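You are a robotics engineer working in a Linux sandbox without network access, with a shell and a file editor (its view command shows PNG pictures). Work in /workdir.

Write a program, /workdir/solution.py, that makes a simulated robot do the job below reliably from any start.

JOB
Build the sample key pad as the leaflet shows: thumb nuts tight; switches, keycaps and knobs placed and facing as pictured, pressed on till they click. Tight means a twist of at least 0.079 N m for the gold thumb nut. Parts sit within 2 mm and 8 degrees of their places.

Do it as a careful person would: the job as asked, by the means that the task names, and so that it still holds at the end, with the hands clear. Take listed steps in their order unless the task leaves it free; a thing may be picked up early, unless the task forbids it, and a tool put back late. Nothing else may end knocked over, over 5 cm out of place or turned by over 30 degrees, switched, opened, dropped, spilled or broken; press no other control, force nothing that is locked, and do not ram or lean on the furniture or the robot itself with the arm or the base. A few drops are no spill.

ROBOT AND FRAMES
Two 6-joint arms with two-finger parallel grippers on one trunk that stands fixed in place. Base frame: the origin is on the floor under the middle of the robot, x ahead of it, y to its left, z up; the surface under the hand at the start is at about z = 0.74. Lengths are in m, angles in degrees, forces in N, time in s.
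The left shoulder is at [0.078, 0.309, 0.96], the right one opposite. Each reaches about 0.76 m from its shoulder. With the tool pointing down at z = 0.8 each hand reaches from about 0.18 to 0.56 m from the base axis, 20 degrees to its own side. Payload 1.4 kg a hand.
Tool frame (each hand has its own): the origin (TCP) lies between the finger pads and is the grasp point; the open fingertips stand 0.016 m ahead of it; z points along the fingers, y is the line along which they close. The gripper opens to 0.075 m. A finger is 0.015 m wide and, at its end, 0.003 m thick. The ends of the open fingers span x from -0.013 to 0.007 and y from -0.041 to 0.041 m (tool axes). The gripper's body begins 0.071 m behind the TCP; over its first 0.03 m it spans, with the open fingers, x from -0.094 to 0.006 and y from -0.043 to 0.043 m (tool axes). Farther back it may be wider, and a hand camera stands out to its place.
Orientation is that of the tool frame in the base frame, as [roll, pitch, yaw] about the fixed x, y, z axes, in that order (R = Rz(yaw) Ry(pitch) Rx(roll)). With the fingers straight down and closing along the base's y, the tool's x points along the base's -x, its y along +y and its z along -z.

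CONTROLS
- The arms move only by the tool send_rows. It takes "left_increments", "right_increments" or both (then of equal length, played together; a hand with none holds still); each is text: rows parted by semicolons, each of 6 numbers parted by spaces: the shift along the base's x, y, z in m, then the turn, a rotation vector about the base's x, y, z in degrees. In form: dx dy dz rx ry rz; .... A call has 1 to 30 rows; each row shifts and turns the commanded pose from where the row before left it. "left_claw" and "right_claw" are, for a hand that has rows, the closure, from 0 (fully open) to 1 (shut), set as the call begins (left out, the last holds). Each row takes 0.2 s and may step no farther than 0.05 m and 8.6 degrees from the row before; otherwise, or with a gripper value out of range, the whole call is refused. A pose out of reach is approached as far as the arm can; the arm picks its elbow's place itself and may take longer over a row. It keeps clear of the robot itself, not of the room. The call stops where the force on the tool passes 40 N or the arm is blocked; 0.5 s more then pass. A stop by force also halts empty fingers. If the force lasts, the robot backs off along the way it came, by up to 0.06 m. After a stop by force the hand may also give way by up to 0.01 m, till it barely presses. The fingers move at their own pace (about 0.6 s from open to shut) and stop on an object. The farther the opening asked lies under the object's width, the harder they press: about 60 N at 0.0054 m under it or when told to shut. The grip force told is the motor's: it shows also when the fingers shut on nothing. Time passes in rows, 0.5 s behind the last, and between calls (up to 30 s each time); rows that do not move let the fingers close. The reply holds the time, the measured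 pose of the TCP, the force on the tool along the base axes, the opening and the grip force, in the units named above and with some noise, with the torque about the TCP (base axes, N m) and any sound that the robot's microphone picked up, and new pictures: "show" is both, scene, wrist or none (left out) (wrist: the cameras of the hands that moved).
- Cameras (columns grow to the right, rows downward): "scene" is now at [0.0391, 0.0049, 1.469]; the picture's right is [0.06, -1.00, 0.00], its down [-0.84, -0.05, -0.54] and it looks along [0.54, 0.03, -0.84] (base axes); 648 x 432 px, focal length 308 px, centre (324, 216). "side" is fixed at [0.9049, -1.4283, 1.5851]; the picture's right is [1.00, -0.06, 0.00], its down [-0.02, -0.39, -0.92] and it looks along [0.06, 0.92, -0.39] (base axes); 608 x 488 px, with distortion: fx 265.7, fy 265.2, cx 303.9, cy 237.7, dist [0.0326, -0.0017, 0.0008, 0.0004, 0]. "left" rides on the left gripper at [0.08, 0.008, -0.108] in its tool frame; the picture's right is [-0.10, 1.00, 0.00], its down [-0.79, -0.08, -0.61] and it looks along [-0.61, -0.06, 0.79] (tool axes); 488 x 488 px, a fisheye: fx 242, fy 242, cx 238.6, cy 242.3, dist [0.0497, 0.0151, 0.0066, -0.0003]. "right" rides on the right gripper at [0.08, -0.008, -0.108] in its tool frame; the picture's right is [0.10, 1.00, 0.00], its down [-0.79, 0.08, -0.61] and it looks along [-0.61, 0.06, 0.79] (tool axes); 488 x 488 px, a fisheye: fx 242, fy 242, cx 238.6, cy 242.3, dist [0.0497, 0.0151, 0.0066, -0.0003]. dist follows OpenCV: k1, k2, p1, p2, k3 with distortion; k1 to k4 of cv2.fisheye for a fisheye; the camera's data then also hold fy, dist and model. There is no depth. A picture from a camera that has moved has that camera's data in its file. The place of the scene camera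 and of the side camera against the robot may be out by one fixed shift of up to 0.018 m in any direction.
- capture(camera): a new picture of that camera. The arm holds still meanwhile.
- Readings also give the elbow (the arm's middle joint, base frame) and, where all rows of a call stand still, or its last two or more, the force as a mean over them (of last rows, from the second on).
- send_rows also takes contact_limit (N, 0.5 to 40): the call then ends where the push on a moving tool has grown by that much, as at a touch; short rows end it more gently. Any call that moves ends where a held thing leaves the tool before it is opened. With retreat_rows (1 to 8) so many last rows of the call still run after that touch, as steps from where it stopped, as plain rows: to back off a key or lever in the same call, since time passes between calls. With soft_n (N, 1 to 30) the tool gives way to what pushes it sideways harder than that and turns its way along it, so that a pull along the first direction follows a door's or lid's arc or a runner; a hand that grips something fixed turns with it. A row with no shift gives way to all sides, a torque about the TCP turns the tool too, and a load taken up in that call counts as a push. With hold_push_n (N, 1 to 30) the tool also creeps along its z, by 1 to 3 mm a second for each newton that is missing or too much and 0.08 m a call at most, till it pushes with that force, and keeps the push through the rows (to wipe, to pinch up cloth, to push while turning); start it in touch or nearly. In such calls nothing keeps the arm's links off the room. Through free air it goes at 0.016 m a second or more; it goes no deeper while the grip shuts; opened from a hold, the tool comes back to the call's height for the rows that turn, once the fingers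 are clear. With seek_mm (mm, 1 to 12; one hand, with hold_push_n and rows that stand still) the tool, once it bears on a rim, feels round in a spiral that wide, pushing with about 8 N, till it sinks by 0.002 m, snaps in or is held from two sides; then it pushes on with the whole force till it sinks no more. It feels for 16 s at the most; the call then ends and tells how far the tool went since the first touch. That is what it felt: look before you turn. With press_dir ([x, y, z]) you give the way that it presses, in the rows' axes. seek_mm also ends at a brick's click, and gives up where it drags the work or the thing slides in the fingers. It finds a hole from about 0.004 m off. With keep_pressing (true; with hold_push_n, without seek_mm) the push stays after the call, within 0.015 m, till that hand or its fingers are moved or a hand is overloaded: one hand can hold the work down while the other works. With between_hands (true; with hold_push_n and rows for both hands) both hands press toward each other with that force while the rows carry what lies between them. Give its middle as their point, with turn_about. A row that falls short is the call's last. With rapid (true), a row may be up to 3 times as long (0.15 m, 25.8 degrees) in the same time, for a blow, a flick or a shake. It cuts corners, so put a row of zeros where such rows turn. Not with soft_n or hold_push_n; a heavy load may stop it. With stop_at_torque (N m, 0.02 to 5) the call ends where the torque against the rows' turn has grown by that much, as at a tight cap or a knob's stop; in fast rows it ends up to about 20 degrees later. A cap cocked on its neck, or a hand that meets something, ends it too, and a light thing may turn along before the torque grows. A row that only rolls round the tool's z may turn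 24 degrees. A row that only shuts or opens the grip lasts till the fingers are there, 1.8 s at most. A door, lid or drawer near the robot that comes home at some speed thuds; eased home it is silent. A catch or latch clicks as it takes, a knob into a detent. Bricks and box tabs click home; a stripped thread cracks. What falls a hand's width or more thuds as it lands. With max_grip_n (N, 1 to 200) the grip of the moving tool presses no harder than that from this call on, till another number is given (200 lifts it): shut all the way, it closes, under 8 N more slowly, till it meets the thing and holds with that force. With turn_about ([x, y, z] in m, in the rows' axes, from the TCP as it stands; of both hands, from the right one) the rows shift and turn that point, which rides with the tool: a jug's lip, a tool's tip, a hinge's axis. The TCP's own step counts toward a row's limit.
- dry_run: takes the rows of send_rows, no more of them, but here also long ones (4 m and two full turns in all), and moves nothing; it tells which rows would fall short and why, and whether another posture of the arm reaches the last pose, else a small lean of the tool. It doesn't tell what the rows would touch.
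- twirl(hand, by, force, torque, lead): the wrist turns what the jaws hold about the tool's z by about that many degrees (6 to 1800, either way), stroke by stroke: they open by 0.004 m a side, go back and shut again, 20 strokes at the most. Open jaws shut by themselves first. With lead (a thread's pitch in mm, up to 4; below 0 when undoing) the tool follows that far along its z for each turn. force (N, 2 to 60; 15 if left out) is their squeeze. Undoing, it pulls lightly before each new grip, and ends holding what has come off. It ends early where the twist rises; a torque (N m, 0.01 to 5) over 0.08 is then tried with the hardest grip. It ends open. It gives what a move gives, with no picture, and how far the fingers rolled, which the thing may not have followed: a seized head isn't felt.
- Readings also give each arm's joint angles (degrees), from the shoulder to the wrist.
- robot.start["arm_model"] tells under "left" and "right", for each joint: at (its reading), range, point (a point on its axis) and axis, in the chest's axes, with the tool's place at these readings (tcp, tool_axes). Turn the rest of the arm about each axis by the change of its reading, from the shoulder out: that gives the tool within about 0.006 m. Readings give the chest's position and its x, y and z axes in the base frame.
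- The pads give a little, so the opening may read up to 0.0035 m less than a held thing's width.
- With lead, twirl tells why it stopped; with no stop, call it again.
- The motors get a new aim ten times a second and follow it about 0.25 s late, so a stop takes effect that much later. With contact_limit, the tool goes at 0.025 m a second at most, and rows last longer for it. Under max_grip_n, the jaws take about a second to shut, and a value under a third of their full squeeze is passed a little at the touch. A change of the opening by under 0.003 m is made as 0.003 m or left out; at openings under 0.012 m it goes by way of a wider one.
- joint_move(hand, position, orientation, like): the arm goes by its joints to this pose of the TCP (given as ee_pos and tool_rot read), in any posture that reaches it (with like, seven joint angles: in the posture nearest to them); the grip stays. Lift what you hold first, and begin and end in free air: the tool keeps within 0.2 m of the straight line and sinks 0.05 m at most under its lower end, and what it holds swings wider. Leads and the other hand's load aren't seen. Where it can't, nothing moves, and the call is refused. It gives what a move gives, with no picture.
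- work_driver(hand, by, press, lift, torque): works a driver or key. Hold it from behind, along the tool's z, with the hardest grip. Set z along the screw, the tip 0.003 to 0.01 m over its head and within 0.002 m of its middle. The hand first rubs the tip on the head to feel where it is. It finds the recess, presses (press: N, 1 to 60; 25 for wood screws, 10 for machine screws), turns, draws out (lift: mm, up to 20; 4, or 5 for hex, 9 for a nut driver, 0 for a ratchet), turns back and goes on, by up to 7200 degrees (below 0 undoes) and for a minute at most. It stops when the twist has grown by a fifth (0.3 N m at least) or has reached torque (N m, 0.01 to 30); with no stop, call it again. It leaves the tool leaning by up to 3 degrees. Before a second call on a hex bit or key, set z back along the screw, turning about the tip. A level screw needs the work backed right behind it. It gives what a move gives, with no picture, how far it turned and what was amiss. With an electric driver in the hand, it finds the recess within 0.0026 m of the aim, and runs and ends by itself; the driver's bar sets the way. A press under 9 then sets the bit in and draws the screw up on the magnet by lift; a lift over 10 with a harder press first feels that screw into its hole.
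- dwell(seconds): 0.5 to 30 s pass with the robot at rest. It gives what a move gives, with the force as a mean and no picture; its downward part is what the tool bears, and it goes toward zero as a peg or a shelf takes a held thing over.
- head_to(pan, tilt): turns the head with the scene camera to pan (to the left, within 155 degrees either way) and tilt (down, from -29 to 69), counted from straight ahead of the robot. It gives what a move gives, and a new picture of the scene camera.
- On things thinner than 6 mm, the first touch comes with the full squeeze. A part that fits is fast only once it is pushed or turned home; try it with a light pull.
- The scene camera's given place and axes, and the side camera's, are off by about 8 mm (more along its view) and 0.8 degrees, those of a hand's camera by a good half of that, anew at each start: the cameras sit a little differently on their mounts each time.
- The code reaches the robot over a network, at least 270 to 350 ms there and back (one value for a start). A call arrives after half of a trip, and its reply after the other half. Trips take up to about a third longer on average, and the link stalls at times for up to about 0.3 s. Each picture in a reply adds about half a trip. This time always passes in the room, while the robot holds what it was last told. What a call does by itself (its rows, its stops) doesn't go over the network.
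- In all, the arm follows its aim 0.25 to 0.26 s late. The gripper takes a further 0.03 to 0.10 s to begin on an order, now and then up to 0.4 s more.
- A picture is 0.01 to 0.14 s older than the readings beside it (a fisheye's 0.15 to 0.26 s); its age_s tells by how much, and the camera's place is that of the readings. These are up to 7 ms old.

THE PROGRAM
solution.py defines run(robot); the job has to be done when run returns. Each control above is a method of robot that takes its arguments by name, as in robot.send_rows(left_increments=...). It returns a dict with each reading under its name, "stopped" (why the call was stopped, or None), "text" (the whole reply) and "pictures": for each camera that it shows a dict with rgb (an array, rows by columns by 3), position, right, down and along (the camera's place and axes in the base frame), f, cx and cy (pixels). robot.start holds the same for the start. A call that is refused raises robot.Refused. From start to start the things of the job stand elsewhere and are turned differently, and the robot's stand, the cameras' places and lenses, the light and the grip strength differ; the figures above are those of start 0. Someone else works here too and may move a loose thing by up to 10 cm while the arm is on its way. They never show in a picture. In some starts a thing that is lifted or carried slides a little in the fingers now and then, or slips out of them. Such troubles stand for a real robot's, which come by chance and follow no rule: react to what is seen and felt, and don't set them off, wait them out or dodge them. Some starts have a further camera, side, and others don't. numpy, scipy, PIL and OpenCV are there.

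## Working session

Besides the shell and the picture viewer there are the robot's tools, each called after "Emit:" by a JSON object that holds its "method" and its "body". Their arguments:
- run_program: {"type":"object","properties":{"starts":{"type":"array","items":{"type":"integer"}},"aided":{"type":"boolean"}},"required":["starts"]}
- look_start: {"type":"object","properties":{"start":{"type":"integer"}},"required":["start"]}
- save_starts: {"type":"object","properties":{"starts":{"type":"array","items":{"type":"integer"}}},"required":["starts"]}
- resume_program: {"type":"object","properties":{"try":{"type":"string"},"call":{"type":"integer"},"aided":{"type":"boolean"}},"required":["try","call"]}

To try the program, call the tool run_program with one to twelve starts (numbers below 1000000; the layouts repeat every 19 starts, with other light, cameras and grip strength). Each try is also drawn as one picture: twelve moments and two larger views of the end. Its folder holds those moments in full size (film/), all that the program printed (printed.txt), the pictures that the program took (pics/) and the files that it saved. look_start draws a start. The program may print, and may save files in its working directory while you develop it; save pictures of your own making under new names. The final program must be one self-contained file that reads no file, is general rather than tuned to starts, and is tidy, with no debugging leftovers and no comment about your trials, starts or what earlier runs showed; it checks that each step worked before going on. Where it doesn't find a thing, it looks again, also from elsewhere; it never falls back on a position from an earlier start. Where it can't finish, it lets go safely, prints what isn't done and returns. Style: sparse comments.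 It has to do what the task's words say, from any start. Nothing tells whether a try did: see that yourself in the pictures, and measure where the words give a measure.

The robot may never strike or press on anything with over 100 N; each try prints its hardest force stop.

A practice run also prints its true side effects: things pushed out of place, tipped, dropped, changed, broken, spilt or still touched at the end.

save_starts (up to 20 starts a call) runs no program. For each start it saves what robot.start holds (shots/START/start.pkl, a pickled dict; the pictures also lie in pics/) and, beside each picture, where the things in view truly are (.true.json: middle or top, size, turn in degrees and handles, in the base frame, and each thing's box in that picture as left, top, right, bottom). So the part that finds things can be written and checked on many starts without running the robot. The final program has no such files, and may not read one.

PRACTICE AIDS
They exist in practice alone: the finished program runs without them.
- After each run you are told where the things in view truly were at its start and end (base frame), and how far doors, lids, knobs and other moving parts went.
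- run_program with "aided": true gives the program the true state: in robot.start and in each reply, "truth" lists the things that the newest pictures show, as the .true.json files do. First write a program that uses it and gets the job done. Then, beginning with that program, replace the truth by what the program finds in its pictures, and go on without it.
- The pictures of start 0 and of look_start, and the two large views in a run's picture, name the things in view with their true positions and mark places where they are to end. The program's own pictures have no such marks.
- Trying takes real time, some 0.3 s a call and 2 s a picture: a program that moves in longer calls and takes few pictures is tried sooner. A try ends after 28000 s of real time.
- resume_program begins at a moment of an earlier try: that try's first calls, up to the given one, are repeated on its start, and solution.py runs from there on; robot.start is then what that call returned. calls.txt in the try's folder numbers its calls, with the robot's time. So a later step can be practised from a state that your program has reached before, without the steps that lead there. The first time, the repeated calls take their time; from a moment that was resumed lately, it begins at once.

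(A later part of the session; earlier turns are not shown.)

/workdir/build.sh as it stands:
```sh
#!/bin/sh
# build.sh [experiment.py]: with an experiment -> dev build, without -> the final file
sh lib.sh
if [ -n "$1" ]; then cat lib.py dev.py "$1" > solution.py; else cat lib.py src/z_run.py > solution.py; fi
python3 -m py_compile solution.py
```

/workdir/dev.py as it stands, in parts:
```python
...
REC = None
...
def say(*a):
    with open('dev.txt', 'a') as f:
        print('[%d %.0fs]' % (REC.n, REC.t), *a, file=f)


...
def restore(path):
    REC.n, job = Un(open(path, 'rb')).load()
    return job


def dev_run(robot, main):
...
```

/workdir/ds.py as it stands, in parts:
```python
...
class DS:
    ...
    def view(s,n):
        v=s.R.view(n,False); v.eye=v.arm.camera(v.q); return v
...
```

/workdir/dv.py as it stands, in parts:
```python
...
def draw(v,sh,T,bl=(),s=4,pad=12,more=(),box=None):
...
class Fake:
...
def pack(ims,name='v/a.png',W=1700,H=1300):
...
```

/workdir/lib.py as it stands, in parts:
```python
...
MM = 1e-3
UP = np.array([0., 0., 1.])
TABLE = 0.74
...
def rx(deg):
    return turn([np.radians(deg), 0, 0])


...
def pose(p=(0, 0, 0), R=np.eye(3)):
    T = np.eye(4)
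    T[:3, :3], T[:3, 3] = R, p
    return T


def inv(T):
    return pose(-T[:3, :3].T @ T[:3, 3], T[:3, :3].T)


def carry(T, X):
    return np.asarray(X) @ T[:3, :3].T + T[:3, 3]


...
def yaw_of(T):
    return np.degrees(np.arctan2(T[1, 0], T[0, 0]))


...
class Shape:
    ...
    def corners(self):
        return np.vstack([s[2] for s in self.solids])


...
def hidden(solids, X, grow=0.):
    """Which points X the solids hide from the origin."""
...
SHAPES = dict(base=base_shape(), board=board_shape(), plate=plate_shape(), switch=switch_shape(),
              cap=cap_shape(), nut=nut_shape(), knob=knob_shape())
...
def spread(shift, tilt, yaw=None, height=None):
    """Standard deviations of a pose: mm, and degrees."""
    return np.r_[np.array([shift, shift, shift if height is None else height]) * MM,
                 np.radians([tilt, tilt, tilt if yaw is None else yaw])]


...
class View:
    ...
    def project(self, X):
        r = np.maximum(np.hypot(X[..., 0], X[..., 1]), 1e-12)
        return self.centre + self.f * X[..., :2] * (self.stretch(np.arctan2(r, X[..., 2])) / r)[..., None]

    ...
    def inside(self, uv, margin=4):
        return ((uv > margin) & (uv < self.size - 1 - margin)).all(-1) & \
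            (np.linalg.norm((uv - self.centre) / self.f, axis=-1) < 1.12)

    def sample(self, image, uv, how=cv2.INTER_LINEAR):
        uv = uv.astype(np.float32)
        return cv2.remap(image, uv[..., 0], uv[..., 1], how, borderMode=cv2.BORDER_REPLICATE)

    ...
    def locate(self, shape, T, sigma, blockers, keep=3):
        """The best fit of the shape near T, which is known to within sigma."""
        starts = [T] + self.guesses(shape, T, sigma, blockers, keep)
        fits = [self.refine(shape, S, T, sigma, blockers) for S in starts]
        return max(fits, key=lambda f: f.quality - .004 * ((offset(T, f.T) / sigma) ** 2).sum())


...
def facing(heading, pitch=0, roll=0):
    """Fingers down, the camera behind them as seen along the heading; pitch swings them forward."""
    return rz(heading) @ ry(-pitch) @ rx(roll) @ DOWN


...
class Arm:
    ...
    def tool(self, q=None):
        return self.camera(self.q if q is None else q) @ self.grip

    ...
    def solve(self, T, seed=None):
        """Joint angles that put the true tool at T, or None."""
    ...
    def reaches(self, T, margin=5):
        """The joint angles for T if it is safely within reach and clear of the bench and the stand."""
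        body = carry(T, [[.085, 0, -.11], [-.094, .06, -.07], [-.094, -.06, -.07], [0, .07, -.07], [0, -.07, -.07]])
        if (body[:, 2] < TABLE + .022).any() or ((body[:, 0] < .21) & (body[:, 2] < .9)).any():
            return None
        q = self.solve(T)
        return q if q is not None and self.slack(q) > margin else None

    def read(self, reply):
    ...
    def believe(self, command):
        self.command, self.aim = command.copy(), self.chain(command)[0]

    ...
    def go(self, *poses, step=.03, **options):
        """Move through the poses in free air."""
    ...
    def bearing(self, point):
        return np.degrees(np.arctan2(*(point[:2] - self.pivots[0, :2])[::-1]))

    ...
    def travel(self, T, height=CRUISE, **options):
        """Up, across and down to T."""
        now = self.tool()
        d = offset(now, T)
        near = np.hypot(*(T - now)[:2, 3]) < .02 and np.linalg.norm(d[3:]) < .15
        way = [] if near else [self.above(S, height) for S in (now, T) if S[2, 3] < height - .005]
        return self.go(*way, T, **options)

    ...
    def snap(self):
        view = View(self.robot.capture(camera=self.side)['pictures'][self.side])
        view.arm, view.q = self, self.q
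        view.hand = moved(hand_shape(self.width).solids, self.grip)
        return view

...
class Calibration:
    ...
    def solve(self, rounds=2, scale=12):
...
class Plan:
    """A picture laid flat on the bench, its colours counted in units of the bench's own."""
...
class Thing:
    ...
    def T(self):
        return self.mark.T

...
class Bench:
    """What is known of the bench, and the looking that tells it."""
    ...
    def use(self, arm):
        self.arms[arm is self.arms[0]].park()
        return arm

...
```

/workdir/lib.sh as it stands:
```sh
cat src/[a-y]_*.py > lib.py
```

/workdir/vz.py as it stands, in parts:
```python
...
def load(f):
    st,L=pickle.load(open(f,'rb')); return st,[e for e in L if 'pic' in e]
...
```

```bash
cd /workdir; export OMP_NUM_THREADS=1 OPENBLAS_NUM_THREADS=1
cat > t1.py <<'E'
from ds import *
for k in (9,):
    D=DS(k); B=Bench(Fake(D.R.start))
    for n in D.close:
        v=D.view(n); fits=[(v.locate(SHAPES['base'],inv(v.eye)@pose(np.array([dx*.7,-dx*.7,0]))@D.B.base.T,spread(10,5),v.hand,5)) for dx in (0,-.02,-.04,-.06)]
        f=max(fits,key=lambda f:f.quality)
        if f.quality>.55:
            eye=D.B.base.T@inv(f.T); q=v.arm.solve(eye@v.arm.grip,v.q)
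            print(n,v.arm.side,'%.2f'%f.quality,np.degrees(v.q),np.degrees(q-v.q))
        else: print(n,v.arm.side,'%.2f'%f.quality,np.degrees(v.q))
E
python3 t1.py | cut -c1-600; ls -la runs/029_start28/pics | grep -E "08[0-9]"; grep -c . runs/029_start28/calls.txt
```

```text
52 right 0.00 [ 4.13 72.92 26.7  67.99 91.91 -2.31]
54 right 0.72 [17.03 74.48 22.09 79.92 92.22 -1.64] [-0.09 -5.05  9.92 -5.47  0.13  0.03]
56 right 0.91 [33.55 48.5  75.5  53.92 91.97 -1.97] [ 0.06 -3.88  5.52 -2.32  0.37  1.29]
58 right 0.75 [25.89 65.26 41.52 55.42 92.31 -1.86] [ 0.16 -1.65  3.13 -2.3   0.18  0.04]
60 right 0.77 [26.57 68.77 37.29 46.72 92.02 -1.9 ] [-0.14 -1.69  3.42 -2.34  0.17 -0.11]
62 right 0.91 [40.49 48.97 74.63 54.54 92.03 -1.96] [ 0.21 -1.19  0.17  2.14 -0.25  1.76]
65 left 0.71 [30.95 68.91 35.38 44.4  90.58  2.28] [ 0.41 -5.02 10.1  -5.72  1.21  0.2 ]
67 left 0.55 [43.29 49.67 74.77 50.92 90.52  1.69]
69 left 0.64 [35.88 59.1  54.57 60.56 90.59  1.83] [ 0.09 -1.1   2.35 -1.61  0.14 -0.32]
71 left 0.62 [31.81 51.71 68.07 54.06 90.69  1.8 ] [ 0.14 -0.13  0.46 -0.41  0.26 -0.05]
73 left 0.70 [ 37.88  32.   103.45  38.37  90.81   2.03] [-0.31 -1.07  1.78 -1.79 -0.27 -0.2 ]
75 left 0.60 [26.27 41.87 85.94 45.78 90.69  1.63] [ 0.58  1.72 -5.05  6.63  0.97  2.11]
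-rw-r--r-- 1 agent agent 294081 Jan  1  1970 050_right.png
-rw-r--r-- 1 agent agent    273 Jan  1  1970 080_right.json
-rw-r--r-- 1 agent agent 279008 Jan  1  1970 080_right.png
-rw-r--r-- 1 agent agent    274 Jan  1  1970 084_left.json
-rw-r--r-- 1 agent agent 284894 Jan  1  1970 084_left.png
-rw-r--r-- 1 agent agent    275 Jan  1  1970 086_left.json
-rw-r--r-- 1 agent agent 285745 Jan  1  1970 086_left.png
-rw-r--r-- 1 agent agent    275 Jan  1  1970 088_left.json
-rw-r--r-- 1 agent agent 284525 Jan  1  1970 088_left.png
75
```

```bash
cd /workdir; export OMP_NUM_THREADS=1 OPENBLAS_NUM_THREADS=1
cat > t1.py <<'E'
from ds import *
ims=[]
for k,ns in((12,(54,56,58,60)),(9,(65,67,69,71))):
    D=DS(k)
    for n in ns:
        v=D.view(n)
        im=draw(v,SHAPES['base'],inv(v.eye)@D.B.base.T,s=1,box=(40,40,440,440),more=[(SHAPES[p[1]],inv(v.eye)@p[2],[]) for p in D.parts])
        cv2.putText(im,f'{k}/{n} {np.degrees(v.q).round()}',(3,14),0,.45,(255,255,255),1); ims.append(im)
pack(ims,W=1600)
E
python3 t1.py
```

```text
(no output)
```

View /workdir/v/a.png

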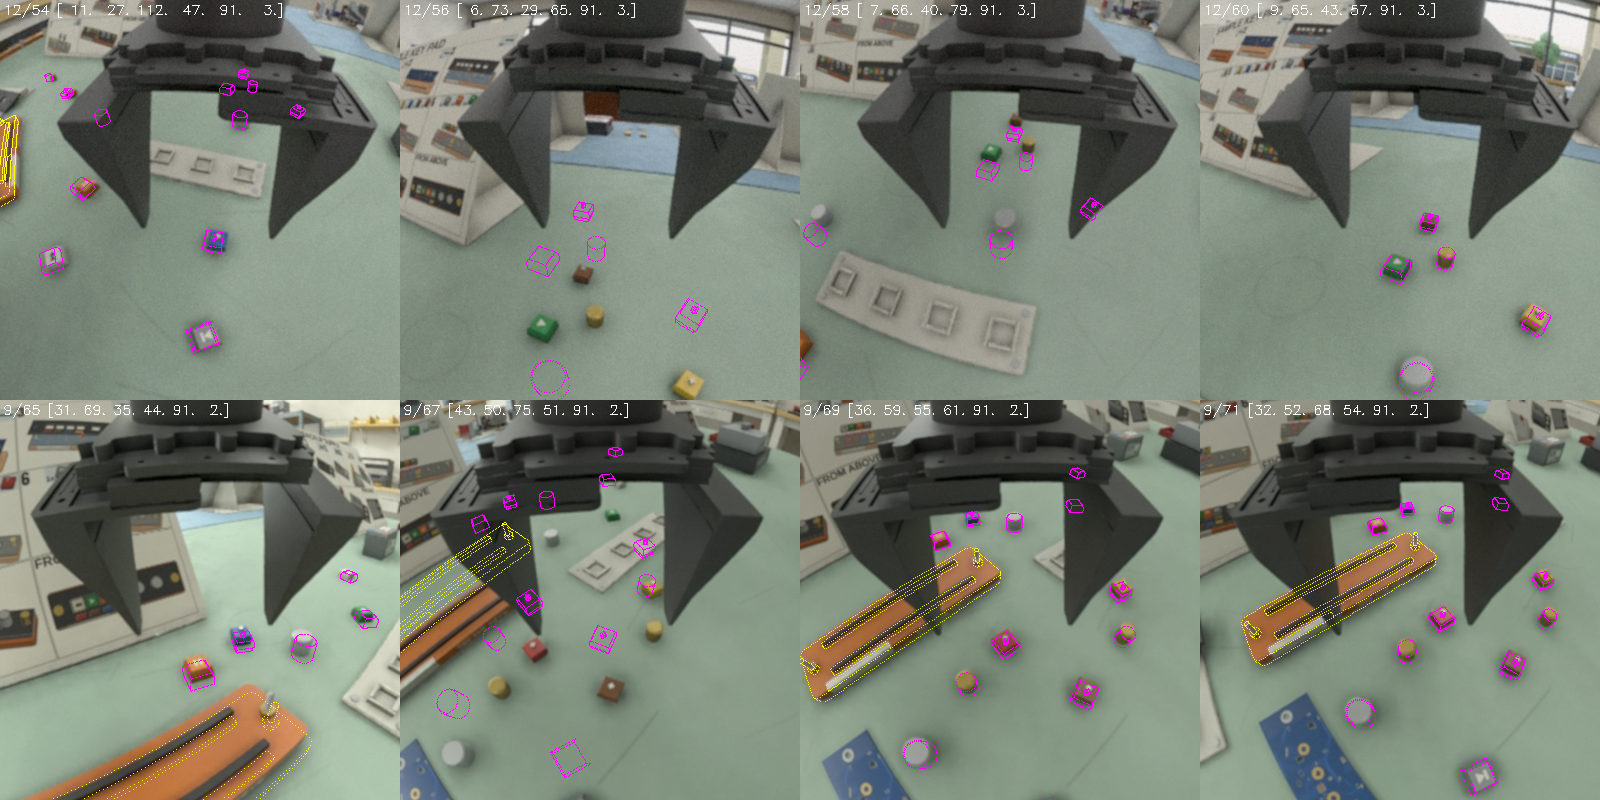

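```bash
cd /workdir; export OMP_NUM_THREADS=1 OPENBLAS_NUM_THREADS=1
cat > t1.py <<'E'
from ds import *
# mismatch: best pitch shift that puts the saturated parts on saturated pixels
res=[]
for k in range(19):
    D=DS(k); L={l[0]:l for l in D.R.log}; S={s[0]:s for s in pickle.load(open(f'runs/{D.run}/sent.pkl','rb'))}
    P=np.array([p[2][:3,3]+.007*UP for p in D.parts if p[0] not in('knob','white','grey')]+[carry(D.B.base.T,[x,y,.012]) for x in(-.08,0,.08) for y in(0,)])
    for n in D.ns:
        v=D.view(n)
        if k==8 and v.arm.side=='right': continue
        g=cv2.GaussianBlur(v.rgb,(0,0),3); c=np.log(g+5); c-=c.mean(2,keepdims=True); c-=np.median(c[20:200,120:370].reshape(-1,3),0); sat=np.linalg.norm(c,axis=2).astype(np.float32)
        X=carry(inv(v.eye),P); ok=v.inside(v.project(X),30)&~hidden(v.hand,X,.01)
        if ok.sum()<2: continue
        A=np.arange(-20,20.1,.5); sc=[np.sqrt(v.sample(sat,v.project(X[ok]@rx(a).T)[None])).mean() for a in A]
        a=A[np.argmax(sc)]
        l=L[n-1]; rows=np.array([r.split() for r in l[2][v.arm.side+'_increments'].split(';')],float)
        dt=l[3]['time_s']-([x[3]['time_s'] for x in D.R.log if x[0]<n-1 and 'time_s' in x[3]] or [0])[-1]
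        prev=[s for m,s in S.items() if m<n-1 and s[1]==v.arm.side]
        dq=np.degrees(S[n-1][3]-prev[-1][3]) if prev else 0
        res.append(a)
        if abs(a)>2.6: print(k,n,'close' if n>D.n0 else 'surv',a,'rows',len(rows),'extra t %.1f'%(dt-.2*len(rows)-1.3),'last',(np.linalg.norm(rows[-4:-1,:3],axis=1)/MM).round(),'dq',np.round(dq)[1:4],'q3 %.0f'%np.degrees(v.q[2]),'cmd-q',np.degrees(S[n-1][2]-S[n-1][3]).round(1)[1:4])
print(len(res))
E
python3 t1.py | cut -c1-200
```

```text
7 21 surv 3.5 rows 26 extra t -0.0 last [3. 3. 3.] dq [-25.  27. -22.] q3 137 cmd-q [-0.3  0.1 -0.1]
7 54 close 9.5 rows 7 extra t -0.0 last [28. 26.  2.] dq [ 13. -27.  -8.] q3 25 cmd-q [-1.5  1.8 -1.2]
9 67 close 12.0 rows 9 extra t 0.2 last [36. 37. 18.] dq [-19.  39.   7.] q3 75 cmd-q [-1.7  1.1 -0.6]
11 40 surv 11.5 rows 9 extra t 1.1 last [42. 43. 10.] dq [ 24. -31.  -7.] q3 57 cmd-q [ 1.  -0.1  0.1]
12 44 surv 17.5 rows 17 extra t -0.1 last [3. 3. 3.] dq [ 10. -23.  12.] q3 51 cmd-q [ 0.9 -0.7  0.3]
12 50 close 8.0 rows 12 extra t 1.2 last [43. 43. 10.] dq [ 44. -63.  39.] q3 35 cmd-q [-0.3  1.1 -0.5]
12 56 close 16.0 rows 15 extra t -0.0 last [15. 13.  2.] dq [ 45. -83.  18.] q3 29 cmd-q [-0.8 -0.7 -0.4]
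12 58 close -4.0 rows 7 extra t -0.1 last [23. 23. 11.] dq [-7. 11. 14.] q3 40 cmd-q [ 0.7 -0.8  0.3]
12 66 close 5.0 rows 11 extra t -0.1 last [11. 10.  8.] dq [ 28. -55.  21.] q3 33 cmd-q [-0.3  1.7 -0.8]
17 15 surv 4.0 rows 14 extra t 2.3 last [18. 17. 20.] dq [ 29. -39.   9.] q3 48 cmd-q [ 0.8 -0.5  0.5]
17 73 close -3.5 rows 7 extra t 0.1 last [42.  6.  7.] dq [ 12. -23.  -9.] q3 25 cmd-q [ 1.1 -1.1  0.9]
18 15 surv 7.0 rows 14 extra t 2.9 last [12. 12. 23.] dq [ 16. -15.   3.] q3 73 cmd-q [ 1.  -0.3  0.3]
18 25 surv 4.0 rows 17 extra t 0.1 last [ 6.  6. 42.] dq [ 38. -47.  33.] q3 93 cmd-q [ 0.3  1.2 -0.7]
560
```

```bash
cd /workdir; export OMP_NUM_THREADS=1 OPENBLAS_NUM_THREADS=1
cat > exp/x.py <<'E'


def main(robot):
    for k in range(6):
        p = robot.capture(camera='right')['pictures']['right']
        say(p['age_s'], np.round(p['position'], 4).tolist(), np.round(p['along'], 4).tolist())
        if k == 3:
            say(robot.dwell(seconds=1)['right_joint angles'])


def run(robot):
    dev_run(robot, main)
E
sh build.sh exp/x.py
```

```text
(no output)
```

Emit:
{"method": "resume_program", "body": {"try": "029_start31", "call": 55, "aided": true}}

```text
start 31: the program ran to its end; ended at 117 s after 7 calls; force stops 0; side effects: none; picture: runs/031_start31/film.png
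truly, at the start (base frame, m): key pad base middle [0.378, 0.059, 0.755], turned 46.0 degrees; key pad board middle [0.389, 0.292, 0.752], turned -90.0 degrees; switch plate middle [0.503, 0.262, 0.755], turned -97.0 degrees; gold thumb nut middle [0.596, 0.16, 0.747], turned 173.0 degrees; plain silver knob middle [0.517, -0.237, 0.748], turned -66.0 degrees; plain silver knob middle [0.479, -0.06, 0.748], turned 107.0 degrees; red key switch middle [0.538, 0.057, 0.748], turned 9.0 degrees; blue key switch middle [0.348, -0.247, 0.748], turned -175.0 degrees; yellow key switch middle [0.571, -0.312, 0.748], turned -121.0 degrees; white back keycap middle [0.288, -0.12, 0.745], turned -137.0 degrees; green play keycap middle [0.599, -0.204, 0.745], turned -100.0 degrees; orange pause keycap middle [0.367, -0.105, 0.745], turned 165.0 degrees; grey skip keycap middle [0.274, -0.259, 0.745], turned 127.0 degrees; battery cover middle [0.445, -0.715, 0.82], turned -90.0 degrees; red thumb nut middle [0.445, -0.772, 0.842], turned -90.0 degrees; corroded grey battery middle [0.56, -0.51, 0.766], turned -90.0 degrees
truly, at the end (base frame, m): key pad base middle [0.378, 0.059, 0.755], turned 46.0 degrees; key pad board middle [0.389, 0.292, 0.752], turned -90.0 degrees; switch plate middle [0.503, 0.262, 0.755], turned -97.0 degrees; gold thumb nut middle [0.596, 0.16, 0.747], turned 173.0 degrees; plain silver knob middle [0.517, -0.237, 0.748], turned -66.0 degrees; gold thumb nut middle [0.618, -0.241, 0.747], turned -166.0 degrees; plain silver knob middle [0.479, -0.06, 0.748], turned 107.0 degrees; red key switch middle [0.538, 0.057, 0.748], turned 9.0 degrees; brown key switch middle [0.664, -0.22, 0.748], turned -95.0 degrees; blue key switch middle [0.348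, -0.247, 0.748], turned -175.0 degrees; yellow key switch middle [0.571, -0.312, 0.748], turned -121.0 degrees; white back keycap middle [0.288, -0.12, 0.745], turned -137.0 degrees; green play keycap middle [0.599, -0.204, 0.745], turned -100.0 degrees; orange pause keycap middle [0.367, -0.105, 0.745], turned 165.0 degrees; grey skip keycap middle [0.274, -0.259, 0.745], turned 127.0 degrees; corroded grey battery middle [0.56, -0.51, 0.766], turned -90.0 degrees
calls 7 pictures 0 sim 115.5 real 8
```

```bash
cd /workdir; cat runs/031*/dev.txt; python3 - <<'E'
import cv2,glob,numpy as np
fs=sorted(glob.glob('runs/031_start31/pics/*_right.png'))[-6:]
ims=[cv2.imread(f,0).astype(np.float32) for f in fs]
for f,i in zip(fs,ims):
    m=cv2.matchTemplate(i[0:330,120:370],ims[-1][100:260,150:340],cv2.TM_CCOEFF_NORMED); print(f,cv2.minMaxLoc(m)[1::2])
E
```

```text
[1 0s] 0.183 [0.4934, -0.2605, 0.888] [0.7762, 0.0841, -0.6249]
[2 0s] 0.192 [0.4936, -0.2605, 0.8878] [0.7768, 0.0841, -0.6241]
[3 0s] 0.187 [0.4937, -0.2605, 0.8878] [0.7773, 0.0841, -0.6235]
[4 0s] 0.196 [0.4926, -0.2606, 0.8866] [0.773, 0.0837, -0.6289]
[5 116s] [5.5, 72.7, 0.0, 29.9, 64.1, 91.4, 2.9]
[6 116s] 0.194 [0.4926, -0.2607, 0.8867] [0.7732, 0.0835, -0.6287]
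[7 116s] 0.19 [0.4926, -0.2607, 0.8867] [0.7732, 0.0835, -0.6286]
runs/031_start31/pics/072_right.png (0.7239360213279724, (30, 101))
runs/031_start31/pics/073_right.png (0.7332897186279297, (30, 100))
runs/031_start31/pics/074_right.png (0.7406760454177856, (30, 100))
runs/031_start31/pics/075_right.png (0.9859852194786072, (30, 99))
runs/031_start31/pics/078_right.png (0.9938096404075623, (30, 100))
runs/031_start31/pics/079_right.png (0.9999998211860657, (30, 100))
```

```bash
cd /workdir; python3 - <<'E'
import cv2,glob,numpy as np
fs=sorted(glob.glob('runs/031_start31/pics/*_right.png'))[-6:]
cv2.imwrite('v/a.png',np.hstack([cv2.imread(f)[::-1,::-1][40:470,110:390] for f in fs[:5]]))
E
```

```text
(no output)
```

View /workdir/v/a.png

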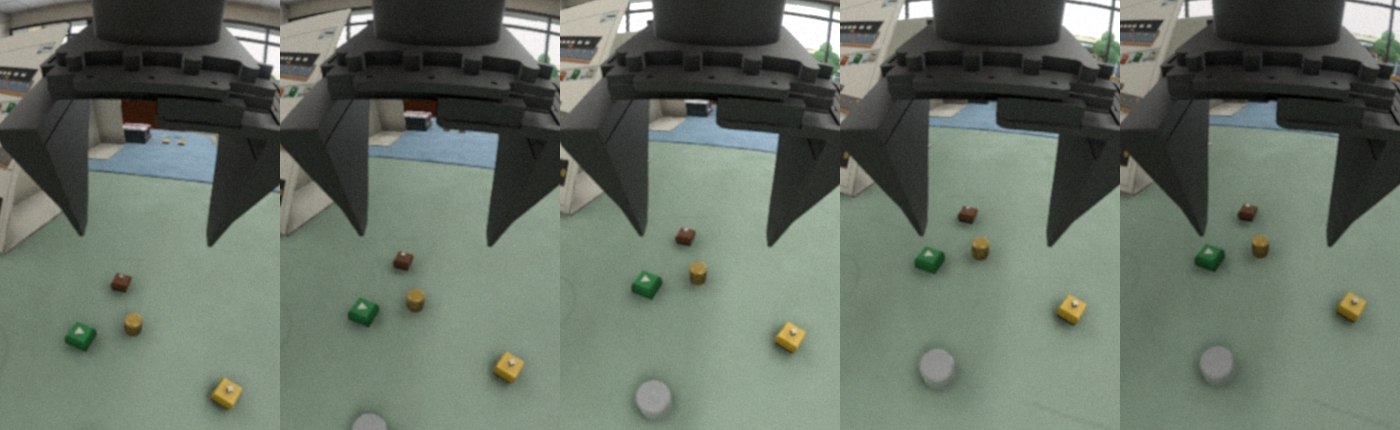

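```bash
cd /workdir; export OMP_NUM_THREADS=1 OPENBLAS_NUM_THREADS=1
cat > exp/x.py <<'E'


def shift(a, b):
    g = [cv2.GaussianBlur(v.rgb.mean(2), (0, 0), 1.5)[15:215, 110:380] for v in (a, b)]
    g = [x - cv2.GaussianBlur(x, (0, 0), 8) for x in g]
    return np.array(cv2.phaseCorrelate(g[0], g[1], cv2.createHanningWindow(g[0].shape[::-1], cv2.CV_32F))[0])


def main(robot):
    B = Bench(robot)
    rng = np.random.default_rng(int(abs(robot.start['left_ee_pos'][0]) * 1e4))
    out = []
    for arm in B.arms:
        B.use(arm)
        for k in range(36):
            while True:
                p = np.array([rng.uniform(.28, .58), rng.uniform(-.05, .4) * arm.sign, rng.uniform(.86, .9)])
                T = pose(p, facing(arm.bearing(p) + rng.choice([0, 0, 1]) * rng.uniform(-100, 100), rng.choice([0, 0, 1]) * rng.uniform(-10, 40)))
                if arm.reaches(T) is not None:
                    break
            step = rng.choice([.045, .03, .02])
            q0, t0 = arm.q.copy(), REC.t
            arm.go(T, step=step)
            vs = [arm.snap(), arm.snap()]
            d = [shift(*vs)]
            while np.abs(d[-1]).max() > 1 and len(d) < 7:
                vs.append(arm.snap())
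                d.append(shift(*vs[-2:]))
            out.append(dict(side=arm.side, q0=q0, q=arm.q.copy(), cmd=arm.command.copy(), step=step, d=np.array(d), dt=REC.t - t0, rows=REC.log[-len(vs) - 1][2][arm.side + '_increments'], reply=REC.log[-len(vs) - 1][3]))
    pickle.dump(out, open('out.pkl', 'wb'))


def run(robot):
    dev_run(robot, main)
E
sh build.sh exp/x.py
```

```text
(no output)
```

Emit:
{"method": "run_program", "body": {"starts": [26,28,31,36], "aided": true}}

```text
start 26: the program ran to its end; ended at 287 s after 219 calls; force stops 0; side effects: none; picture: runs/032_start26/film.png
truly, at the start (base frame, m): key pad base middle [0.524, 0.117, 0.755], turned -2.0 degrees; key pad board middle [0.339, 0.186, 0.75], turned 95.0 degrees; switch plate middle [0.524, 0.264, 0.758], turned -93.0 degrees; gold thumb nut middle [0.649, -0.028, 0.747], turned 103.0 degrees; plain silver knob middle [0.444, -0.034, 0.748], turned 36.0 degrees; gold thumb nut middle [0.581, -0.228, 0.747], turned -99.0 degrees; plain silver knob middle [0.532, -0.161, 0.748], turned 17.0 degrees; red key switch middle [0.275, 0.034, 0.748], turned -54.0 degrees; brown key switch middle [0.619, 0.056, 0.748], turned -172.0 degrees; blue key switch middle [0.656, -0.254, 0.748], turned 60.0 degrees; yellow key switch middle [0.7, -0.274, 0.748], turned -60.0 degrees; white back keycap middle [0.402, 0.007, 0.745], turned 97.0 degrees; green play keycap middle [0.371, -0.136, 0.745], turned 79.0 degrees; orange pause keycap middle [0.564, 0.014, 0.745], turned 9.0 degrees; grey skip keycap middle [0.546, -0.257, 0.745], turned -66.0 degrees; battery cover middle [0.445, -0.715, 0.82], turned -90.0 degrees
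truly, at the end (base frame, m): key pad base middle [0.524, 0.117, 0.755], turned -2.0 degrees; key pad board middle [0.339, 0.186, 0.75], turned 95.0 degrees; switch plate middle [0.524, 0.264, 0.758], turned -93.0 degrees; gold thumb nut middle [0.649, -0.028, 0.747], turned 103.0 degrees; plain silver knob middle [0.444, -0.034, 0.748], turned 36.0 degrees; gold thumb nut middle [0.581, -0.228, 0.747], turned -99.0 degrees; plain silver knob middle [0.532, -0.161, 0.748], turned 17.0 degrees; red key switch middle [0.275, 0.034, 0.748], turned -54.0 degrees; brown key switch middle [0.619, 0.056, 0.748], turned -172.0 degrees; blue key switch middle [0.656, -0.254, 0.748], turned 60.0 degrees; yellow key switch middle [0.7, -0.274, 0.748], turned -60.0 degrees; white back keycap middle [0.402, 0.007, 0.745], turned 97.0 degrees; green play keycap middle [0.371, -0.136, 0.745], turned 79.0 degrees; orange pause keycap middle [0.564, 0.014, 0.745], turned 9.0 degrees; grey skip keycap middle [0.546, -0.257, 0.745], turned -66.0 degrees; leaflet middle [0.794, 0.063, 0.873], turned -96.0 degrees
calls 219 pictures 144 sim 286.4 real 330

start 28: the program ran to its end; ended at 317 s after 223 calls; force stops 0; side effects: none; picture: runs/032_start28/film.png
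truly, at the start (base frame, m): key pad base middle [0.53, 0.085, 0.755], turned -90.0 degrees; key pad board middle [0.372, 0.176, 0.75], turned -179.0 degrees; switch plate middle [0.568, 0.312, 0.758], turned -89.0 degrees; gold thumb nut middle [0.447, 0.075, 0.747], turned 5.0 degrees; plain silver knob middle [0.428, 0.129, 0.748], turned 152.0 degrees; gold thumb nut middle [0.391, -0.043, 0.747], turned 144.0 degrees; plain silver knob middle [0.559, -0.075, 0.748], turned 78.0 degrees; red key switch middle [0.453, 0.034, 0.748], turned 174.0 degrees; brown key switch middle [0.386, 0.019, 0.748], turned -71.0 degrees; blue key switch middle [0.6, -0.045, 0.748], turned -117.0 degrees; yellow key switch middle [0.42, -0.083, 0.748], turned -109.0 degrees; white back keycap middle [0.603, -0.266, 0.745], turned -99.0 degrees; green play keycap middle [0.54, -0.169, 0.745], turned 146.0 degrees; orange pause keycap middle [0.593, 0.005, 0.745], turned -105.0 degrees; grey skip keycap middle [0.347, 0.094, 0.745], turned -108.0 degrees; leaflet middle [0.759, 0.158, 0.873], turned -94.0 degrees
truly, at the end (base frame, m): key pad base middle [0.53, 0.085, 0.755], turned -90.0 degrees; key pad board middle [0.372, 0.176, 0.75], turned -179.0 degrees; switch plate middle [0.568, 0.312, 0.758], turned -89.0 degrees; gold thumb nut middle [0.447, 0.075, 0.747], turned 5.0 degrees; plain silver knob middle [0.428, 0.129, 0.748], turned 152.0 degrees; gold thumb nut middle [0.391, -0.043, 0.747], turned 144.0 degrees; plain silver knob middle [0.559, -0.075, 0.748], turned 78.0 degrees; red key switch middle [0.453, 0.034, 0.748], turned 174.0 degrees; brown key switch middle [0.386, 0.019, 0.748], turned -71.0 degrees; blue key switch middle [0.6, -0.045, 0.748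], turned -117.0 degrees; yellow key switch middle [0.42, -0.083, 0.748], turned -109.0 degrees; white back keycap middle [0.603, -0.266, 0.745], turned -99.0 degrees; green play keycap middle [0.54, -0.169, 0.745], turned 146.0 degrees; orange pause keycap middle [0.593, 0.005, 0.745], turned -105.0 degrees; grey skip keycap middle [0.347, 0.094, 0.745], turned -108.0 degrees; corroded grey battery middle [0.61, -0.46, 0.766], turned -90.0 degrees
calls 223 pictures 147 sim 315.9 real 354

start 31: the program ran to its end; ended at 289 s after 220 calls; force stops 0; side effects: none; picture: runs/032_start31/film.png
truly, at the start (base frame, m): key pad base middle [0.378, 0.059, 0.755], turned 46.0 degrees; key pad board middle [0.389, 0.292, 0.752], turned -90.0 degrees; switch plate middle [0.503, 0.262, 0.755], turned -97.0 degrees; gold thumb nut middle [0.596, 0.16, 0.747], turned 173.0 degrees; plain silver knob middle [0.517, -0.237, 0.748], turned -66.0 degrees; plain silver knob middle [0.479, -0.06, 0.748], turned 107.0 degrees; red key switch middle [0.538, 0.057, 0.748], turned 9.0 degrees; blue key switch middle [0.348, -0.247, 0.748], turned -175.0 degrees; yellow key switch middle [0.571, -0.312, 0.748], turned -121.0 degrees; white back keycap middle [0.288, -0.12, 0.745], turned -137.0 degrees; green play keycap middle [0.599, -0.204, 0.745], turned -100.0 degrees; orange pause keycap middle [0.367, -0.105, 0.745], turned 165.0 degrees; grey skip keycap middle [0.274, -0.259, 0.745], turned 127.0 degrees; battery cover middle [0.445, -0.715, 0.82], turned -90.0 degrees; red thumb nut middle [0.445, -0.772, 0.842], turned -90.0 degrees; corroded grey battery middle [0.56, -0.51, 0.766], turned -90.0 degrees
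truly, at the end (base frame, m): key pad base middle [0.378, 0.059, 0.755], turned 46.0 degrees; key pad board middle [0.389, 0.292, 0.752], turned -90.0 degrees; switch plate middle [0.503, 0.262, 0.755], turned -97.0 degrees; gold thumb nut middle [0.596, 0.16, 0.747], turned 173.0 degrees; plain silver knob middle [0.517, -0.237, 0.748], turned -66.0 degrees; gold thumb nut middle [0.618, -0.241, 0.747], turned -166.0 degrees; plain silver knob middle [0.479, -0.06, 0.748], turned 107.0 degrees; red key switch middle [0.538, 0.057, 0.748], turned 9.0 degrees; brown key switch middle [0.664, -0.22, 0.748], turned -95.0 degrees; white back keycap middle [0.288, -0.12, 0.745], turned -137.0 degrees; green play keycap middle [0.599, -0.204, 0.745], turned -100.0 degrees; orange pause keycap middle [0.367, -0.105, 0.745], turned 165.0 degrees; grey skip keycap middle [0.274, -0.259, 0.745], turned 127.0 degrees
calls 220 pictures 144 sim 287.5 real 332

start 36: the program ran to its end; ended at 323 s after 219 calls; force stops 0; side effects: none; picture: runs/032_start36/film.png
truly, at the start (base frame, m): key pad base middle [0.41, 0.171, 0.755], turned 77.0 degrees; key pad board middle [0.656, 0.364, 0.75], turned -82.0 degrees; switch plate middle [0.558, 0.299, 0.756], turned -89.0 degrees; gold thumb nut middle [0.367, 0.022, 0.747], turned -169.0 degrees; plain silver knob middle [0.538, -0.315, 0.748], turned -76.0 degrees; gold thumb nut middle [0.618, 0.14, 0.747], turned -107.0 degrees; plain silver knob middle [0.628, 0.052, 0.748], turned -100.0 degrees; red key switch middle [0.484, 0.099, 0.748], turned 5.0 degrees; brown key switch middle [0.542, 0.094, 0.748], turned 57.0 degrees; blue key switch middle [0.326, 0.094, 0.748], turned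 65.0 degrees; yellow key switch middle [0.583, 0.082, 0.748], turned 168.0 degrees; white back keycap middle [0.308, 0.003, 0.745], turned -83.0 degrees; green play keycap middle [0.37, -0.075, 0.745], turned -26.0 degrees; orange pause keycap middle [0.501, -0.007, 0.745], turned -62.0 degrees; grey skip keycap middle [0.676, -0.258, 0.745], turned -34.0 degrees
truly, at the end (base frame, m): key pad base middle [0.41, 0.171, 0.755], turned 77.0 degrees; key pad board middle [0.656, 0.364, 0.75], turned -82.0 degrees; switch plate middle [0.558, 0.299, 0.756], turned -89.0 degrees; gold thumb nut middle [0.367, 0.022, 0.747], turned -169.0 degrees; plain silver knob middle [0.538, -0.315, 0.748], turned -76.0 degrees; gold thumb nut middle [0.618, 0.14, 0.747], turned -107.0 degrees; plain silver knob middle [0.628, 0.052, 0.748], turned -100.0 degrees; red key switch middle [0.484, 0.099, 0.748], turned 5.0 degrees; brown key switch middle [0.542, 0.094, 0.748], turned 57.0 degrees; blue key switch middle [0.326, 0.094, 0.748], turned 65.0 degrees; yellow key switch middle [0.583, 0.082, 0.748], turned 168.0 degrees; white back keycap middle [0.308, 0.003, 0.745], turned -83.0 degrees; green play keycap middle [0.37, -0.075, 0.745], turned -26.0 degrees; orange pause keycap middle [0.501, -0.007, 0.745], turned -62.0 degrees; grey skip keycap middle [0.676, -0.258, 0.745], turned -34.0 degrees; leaflet middle [0.816, 0.002, 0.873], turned -90.0 degrees
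calls 219 pictures 144 sim 322.1 real 356
```

```bash
cd /workdir; cat > t1.py <<'E'
import pickle,glob,numpy as np
np.set_printoptions(precision=1,suppress=True,linewidth=200)
n=0
for f in sorted(glob.glob('runs/032_*/out.pkl')):
    for o in pickle.load(open(f,'rb')):
        n+=1
        if np.abs(o['d']).max()>1: print(f[14:16],o['side'][0],o['step'],'q0',np.degrees(o['q0']).round()[1:],'q',np.degrees(o['q']).round()[1:],'c-q',np.degrees(o['cmd']-o['q'])[1:4],'rows',o['rows'].count(';')+1,'dt %.1f'%o['dt'],o['d'][:,1],'x',o['d'][0,0].round())
print(n)
E
python3 t1.py
```

```text
28 l 0.045 q0 [37. 80. 54. 90. -1.] q [62. 38. 76. 90.  1.] c-q [ 1.  -1.8  5.3] rows 7 dt 3.5 [-8. -0.] x -1.0
28 l 0.045 q0 [ 18. 106.  56.  90.   1.] q [55. 43. 78. 90. -0.] c-q [ 0.6 -0.8  4.3] rows 10 dt 3.9 [-9.4 -0.1] x -1.0
28 l 0.02 q0 [ 13. 114.  18.  74. -21.] q [55. 45. 64. 90. -0.] c-q [ 1.  -2.   1.1] rows 11 dt 4.2 [-1.5 -0. ] x 0.0
288
```

```bash
cd /workdir; export OMP_NUM_THREADS=1 OPENBLAS_NUM_THREADS=1
python3 - <<'E'
s=open('exp/x.py').read()
s=s[:s.index('def main')]+'''def main(robot):
    B = restore('/workdir/runs/029_start31/ck_survey.pkl')
    S = {s[0]: s for s in pickle.load(open('/workdir/runs/029_start31/sent.pkl', 'rb'))}
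    arm = B.arms[1]
    arm.read(robot.dwell(seconds=.5))
    arm.believe(S[53][2])
    A, Z = arm.tool(S[53][3]), arm.tool(S[55][3])
    say(A[:3, 3], Z[:3, 3])
    def check(tag):
        vs = [arm.snap(), arm.snap()]
        d = [shift(*vs)]
        while np.abs(d[-1]).max() > 1 and len(d) < 7:
            vs.append(arm.snap())
            d.append(shift(*vs[-2:]))
        say(tag, np.array(d)[:, 1], 'c-q', np.degrees(arm.command - arm.q), arm.force, arm.reply['right_ft_torque'])
    for height, step in ((.82, .045), (.82, .045), (.82, .045), (.82, .03), (.82, .02), (.85, .045), (.85, .03), (.82, .045)):
        arm.travel(Z, height=height, step=step)
        check('out %s %s' % (height, step))
        arm.travel(A, height=height, step=step)
        check('back')


def run(robot):
    dev_run(robot, main)
'''
open('exp/x.py','w').write(s)
E
sh build.sh exp/x.py
```

```text
(no output)
```

Emit:
{"method": "resume_program", "body": {"try": "029_start31", "call": 54, "aided": true}}

```text
start 31: the program ran to its end; ended at 119 s after 5 calls; force stops 0; side effects: none; picture: runs/033_start31/film.png
truly, at the start (base frame, m): key pad base middle [0.378, 0.059, 0.755], turned 46.0 degrees; key pad board middle [0.389, 0.292, 0.752], turned -90.0 degrees; switch plate middle [0.503, 0.262, 0.755], turned -97.0 degrees; gold thumb nut middle [0.596, 0.16, 0.747], turned 173.0 degrees; plain silver knob middle [0.517, -0.237, 0.748], turned -66.0 degrees; plain silver knob middle [0.479, -0.06, 0.748], turned 107.0 degrees; red key switch middle [0.538, 0.057, 0.748], turned 9.0 degrees; blue key switch middle [0.348, -0.247, 0.748], turned -175.0 degrees; yellow key switch middle [0.571, -0.312, 0.748], turned -121.0 degrees; white back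 keycap middle [0.288, -0.12, 0.745], turned -137.0 degrees; green play keycap middle [0.599, -0.204, 0.745], turned -100.0 degrees; orange pause keycap middle [0.367, -0.105, 0.745], turned 165.0 degrees; grey skip keycap middle [0.274, -0.259, 0.745], turned 127.0 degrees; battery cover middle [0.445, -0.715, 0.82], turned -90.0 degrees; red thumb nut middle [0.445, -0.772, 0.842], turned -90.0 degrees; corroded grey battery middle [0.56, -0.51, 0.766], turned -90.0 degrees
truly, at the end (base frame, m): key pad base middle [0.378, 0.059, 0.755], turned 46.0 degrees; key pad board middle [0.389, 0.292, 0.752], turned -90.0 degrees; switch plate middle [0.503, 0.262, 0.755], turned -97.0 degrees; gold thumb nut middle [0.596, 0.16, 0.747], turned 173.0 degrees; plain silver knob middle [0.517, -0.237, 0.748], turned -66.0 degrees; plain silver knob middle [0.479, -0.06, 0.748], turned 107.0 degrees; red key switch middle [0.538, 0.057, 0.748], turned 9.0 degrees; blue key switch middle [0.348, -0.247, 0.748], turned -175.0 degrees; yellow key switch middle [0.571, -0.312, 0.748], turned -121.0 degrees; white back keycap middle [0.288, -0.12, 0.745], turned -137.0 degrees; green play keycap middle [0.599, -0.204, 0.745], turned -100.0 degrees; orange pause keycap middle [0.367, -0.105, 0.745], turned 165.0 degrees; grey skip keycap middle [0.274, -0.259, 0.745], turned 127.0 degrees; corroded grey battery middle [0.56, -0.51, 0.766], turned -90.0 degrees
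Traceback (most recent call last):
  File "solution.py", line 1026, in dev_run
    main(REC)
    ~~~~^^^^^
  File "solution.py", line 1061, in main
    arm.travel(A, height=height, step=step)
    ~~~~~~~~~~^^^^^^^^^^^^^^^^^^^^^^^^^^^^^
  File "solution.py", line 594, in travel
    return self.go(*way, T, **options)
           ~~~~~~~^^^^^^^^^^^^^^^^^^^^
  File "solution.py", line 562, in go
    raise Stuck('the %s arm was stopped on its way' % self.side)
<run_path>.Stuck: the right arm was stopped on its way

calls 53 pictures 2 sim 118.7 real 10
```

```bash
cd /workdir; cat runs/033*/dev.txt; python3 - <<'E'
import pickle,numpy as np
for run,n in(('029_start31',55),('029_start28',66),('029_start26',53),('029_start31',49),('029_start30',39)):
    st,log,v=pickle.load(open(f'runs/{run}/log.pkl','rb')); r=log[n-1][3]
    s='right' if 'right_increments' in log[n-1][2] else 'left'
    print(run,n,r[s+'_ft_force'],r[s+'_ft_torque'],r[s+'_ee_pos'],[l for l in r['text'].split('\n') if not l.startswith(('left_','right_','chest','head','time'))])
E
```

```text
[49 109s] [ 0.35 -0.23  0.81] [ 0.61 -0.23  0.8 ]
[52 113s] out 0.82 0.045 [-0.38] c-q [-0.21 -0.72 -0.27 -0.23  0.11 -0.01] [ 3.2  0.  -0.8] [0.01, 0.06, 0.01]
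[53 119s]    >> send_rows stopped in row 16 (right hand): the arm was blocked; the commanded pose is now the measured one
[53 119s] Traceback (most recent call last):
  File "solution.py", line 1026, in dev_run
    main(REC)
    ~~~~^^^^^
  File "solution.py", line 1061, in main
    arm.travel(A, height=height, step=step)
    ~~~~~~~~~~^^^^^^^^^^^^^^^^^^^^^^^^^^^^^
  File "solution.py", line 594, in travel
    return self.go(*way, T, **options)
           ~~~~~~~^^^^^^^^^^^^^^^^^^^^
  File "solution.py", line 562, in go
    raise Stuck('the %s arm was stopped on its way' % self.side)
<run_path>.Stuck: the right arm was stopped on its way

029_start31 55 [4.5, -0.6, 0.4] [-0.02, 0.05, 0.02] [0.5942, -0.2499, 0.8018] ["right joints allow a turn about the tool's z of: [110.0, -120.0]"]
029_start28 66 [1.6, -2.2, -0.5] [0.02, 0.0, -0.03] [0.3752, 0.0035, 0.7987] ["left joints allow a turn about the tool's z of: [120.0, -120.0]"]
029_start26 53 [2.3, -0.7, 0.2] [0.02, 0.05, -0.01] [0.638, -0.2582, 0.8061] ["right joints allow a turn about the tool's z of: [110.0, -120.0]"]
029_start31 49 [0.3, 0.4, 0.4] [0.02, 0.03, -0.02] [0.5521, -0.3191, 0.8097] ["right joints allow a turn about the tool's z of: [120.0, -120.0]"]
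029_start30 39 [-0.7, -0.4, 0.5] [0.0, 0.01, 0.03] [0.3417, 0.153, 0.8519] ["right joints allow a turn about the tool's z of: [50.0, -190.0]"]
```

```bash
cd /workdir; python3 - <<'E'
import pickle,numpy as np
np.set_printoptions(precision=1,suppress=True,linewidth=200)
st,log,v=pickle.load(open('runs/033_start31/log.pkl','rb'))
n,name,kw,r=log[-1]
print(r['text']); rows=np.array([x.split() for x in kw['right_increments'].split(';')],float); print((rows*[1e3,1e3,1e3,1,1,1]).T)
print(np.degrees(pickle.load(open('runs/033_start31/sent.pkl','rb'))[-1][2]))
E
ls runs/033_start31/film
```

```text
time_s: 118.7
left_ee_pos: [0.2638, 0.4139, 0.9685]
left_tool_rot: [-177.9, 0.0, -158.8]
left_ft_force: [-1.1, -0.2, -0.2]
left_ft_torque: [0.02, 0.01, 0.03]
left_width: 0.0749
left_grip_force: 0.0
left_joint angles: [-29.2, 1.5, 0.0, 105.8, 73.1, 87.9, -8.0]
left_elbow: [0.0829, 0.313, 1.2241]
right_ee_pos: [0.3141, -0.2505, 0.8065]
right_tool_rot: [-178.7, -8.8, -171.3]
right_ft_force: [-1.3, -1.2, -0.6]
right_ft_torque: [-0.01, -0.04, -0.03]
right_width: 0.0749
right_grip_force: 0.1
right_joint angles: [11.2, 27.5, 0.0, 114.7, 46.6, 90.9, 2.5]
right_elbow: [0.199, -0.2722, 1.1942]
right joints allow a turn about the tool's z of: [120.0, -120.0]
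chest position: [0.0, 0.0, 0.9599]
chest axes: [[1.0, 0.0, 0.0], [0.0, 1.0, 0.0], [0.0, 0.0, 1.0]]
head pan, tilt: [-0.2, 60.3]
stops so far: 1
stopped in row 16 (right hand): the arm was blocked; the commanded pose is now the measured one
[[ -5.2   0.1  -9.6 -13.3 -15.5 -17.5 -19.4 -21.4 -23.2 -24.8 -26.5 -28.  -29.4 -30.7  -3.1   0. ]
 [  1.8   0.    5.5   2.9   2.5   2.    1.4   0.8   0.1  -0.6  -1.3  -2.1  -2.8  -3.5  -0.7   0. ]
 [ -1.1  10.5  10.4   2.2   1.8   1.5   1.    0.6   0.1  -0.4  -0.9  -1.4  -1.9  -2.4 -15.3   0. ]
 [ -0.1   0.   -0.   -0.1  -0.1  -0.1  -0.1  -0.1  -0.2  -0.2  -0.2  -0.2  -0.2  -0.3  -0.2  -0. ]
 [  1.6   0.    0.7   1.6   1.6   1.6   1.6   1.6   1.6   1.6   1.6   1.6   1.6   1.6   1.2  -0. ]
 [  0.2   0.    0.8   0.5   0.5   0.5   0.5   0.5   0.5   0.5   0.5   0.5   0.5   0.5   0.    0. ]]
[ 11.2  27.5 114.7  46.6  90.9   2.5]
00_0s.png
01_12s.png
02_18s.png
03_31s.png
04_41s.png
05_54s.png
06_63s.png
07_75s.png
08_84s.png
09_101s.png
10_108s.png
11_119s.png
```

```bash
cd /workdir; export OMP_NUM_THREADS=1 OPENBLAS_NUM_THREADS=1
cat > t1.py <<'E'
from ds import *
import time
out=[]
for k in range(19):
    D=DS(k)
    for n in D.ns:
        v=D.view(n)
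        if k==8 and v.arm.side=='right': continue
        P=Plan(v); 
        for name,kd,T,tilt in D.parts:
            X=carry(inv(v.eye),T[:3,3]+.007*UP); uv=v.project(X); r=np.linalg.norm(X); slant=r/(v.eye[2,3]-TABLE)
            if tilt>3 or r>.36 or slant>1.8 or not v.inside(uv,20) or hidden(v.hand,X[None],.012)[0]: continue
            if r>.22 and (n+int(T[0,3]*1000))%3: continue
            f=v.locate(SHAPES[kd],inv(v.eye)@T,spread(3,.1,2,4),v.hand,2); S=v.eye@f.T
            hull=cv2.convexHull(v.project(carry(f.T,SHAPES[kd].corners())).astype(np.float32))[:,0]; c=hull.mean(0)
            m=np.zeros((488,488),np.uint8); cv2.fillConvexPoly(m,(c+.8*(hull-c)).round().astype(np.int32),1)
            m2=np.zeros((488,488),np.uint8); cv2.fillConvexPoly(m2,(c+2.2*(hull-c)).round().astype(np.int32),1); cv2.fillConvexPoly(m2,(c+1.5*(hull-c)).round().astype(np.int32),0)
            out.append(dict(k=k,n=n,name=name,kind=kd,r=r,slant=slant,q=f.quality,d=(S-T)[:3,3],dyaw=(yaw_of(S)-yaw_of(T)+180)%360-180,px=v.rgb[m>0],ring=np.median(v.rgb[m2>0],0),bench=P.bench,T=f.T,side=v.arm.side,close=n>D.n0))
pickle.dump(out,open('small.pkl','wb')); print(len(out))
E
time python3 t1.py
cat > t2.py <<'E'
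import pickle,numpy as np
np.set_printoptions(precision=2,suppress=True,linewidth=200)
O=pickle.load(open('small.pkl','rb'))
def feat(c): l=np.log(c); return np.c_[l[:,1],l[:,0]-l[:,1],l[:,2]-l[:,1]]
for name in ['red','brown','blue','yellow','white','green','orange','grey','nut','knob']:
    A=[o for o in O if o['name']==name]; a=[o for o in A if o['q']>.45 and np.linalg.norm(o['d'])<.008]
    F=feat(np.array([(np.median(o['px'],0)+4)/(o['ring']+4) for o in a])); G=feat(np.array([(np.median(o['px'],0)+4)/o['bench'] for o in a]))
    c=[o for o in A if o['r']<.19]; q=np.array([o['q'] for o in c]); z=np.array([o['d'][2] for o in c if o['q']>.4])*1e3
    print('%-6s %3d/%3d'%(name,len(a),len(A)),'ring',F.mean(0),F.std(0),'glob',G.mean(0),G.std(0),'q close',np.percentile(q,[5,50]),'far',np.percentile([o['q'] for o in A if o['r']>.25],[5,50]),'z %.1f %.1f'%(z.mean(),z.std()))
print(np.percentile(feat(np.array([o['bench'] for o in O])),[1,50,99],axis=0), np.percentile(feat(np.array([(o['ring']+4)/o['bench'] for o in O])),[1,50,99],axis=0))
E
python3 t2.py
```

```text
Traceback (most recent call last):
  File "/workdir/t1.py", line 5, in <module>
    D=DS(k)
  File "/workdir/ds.py", line 12, in __init__
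    s.n0,s.B=_U(open(f'runs/{s.run}/ck_survey.pkl','rb')).load()
                ~~~~^^^^^^^^^^^^^^^^^^^^^^^^^^^^^^^^^^^^
FileNotFoundError: [Errno 2] No such file or directory: 'runs/032_start26/ck_survey.pkl'

real	0m20.942s
user	0m19.755s
sys	0m1.032s
Traceback (most recent call last):
  File "/workdir/t2.py", line 3, in <module>
    O=pickle.load(open('small.pkl','rb'))
                  ~~~~^^^^^^^^^^^^^^^^^^
FileNotFoundError: [Errno 2] No such file or directory: 'small.pkl'
```

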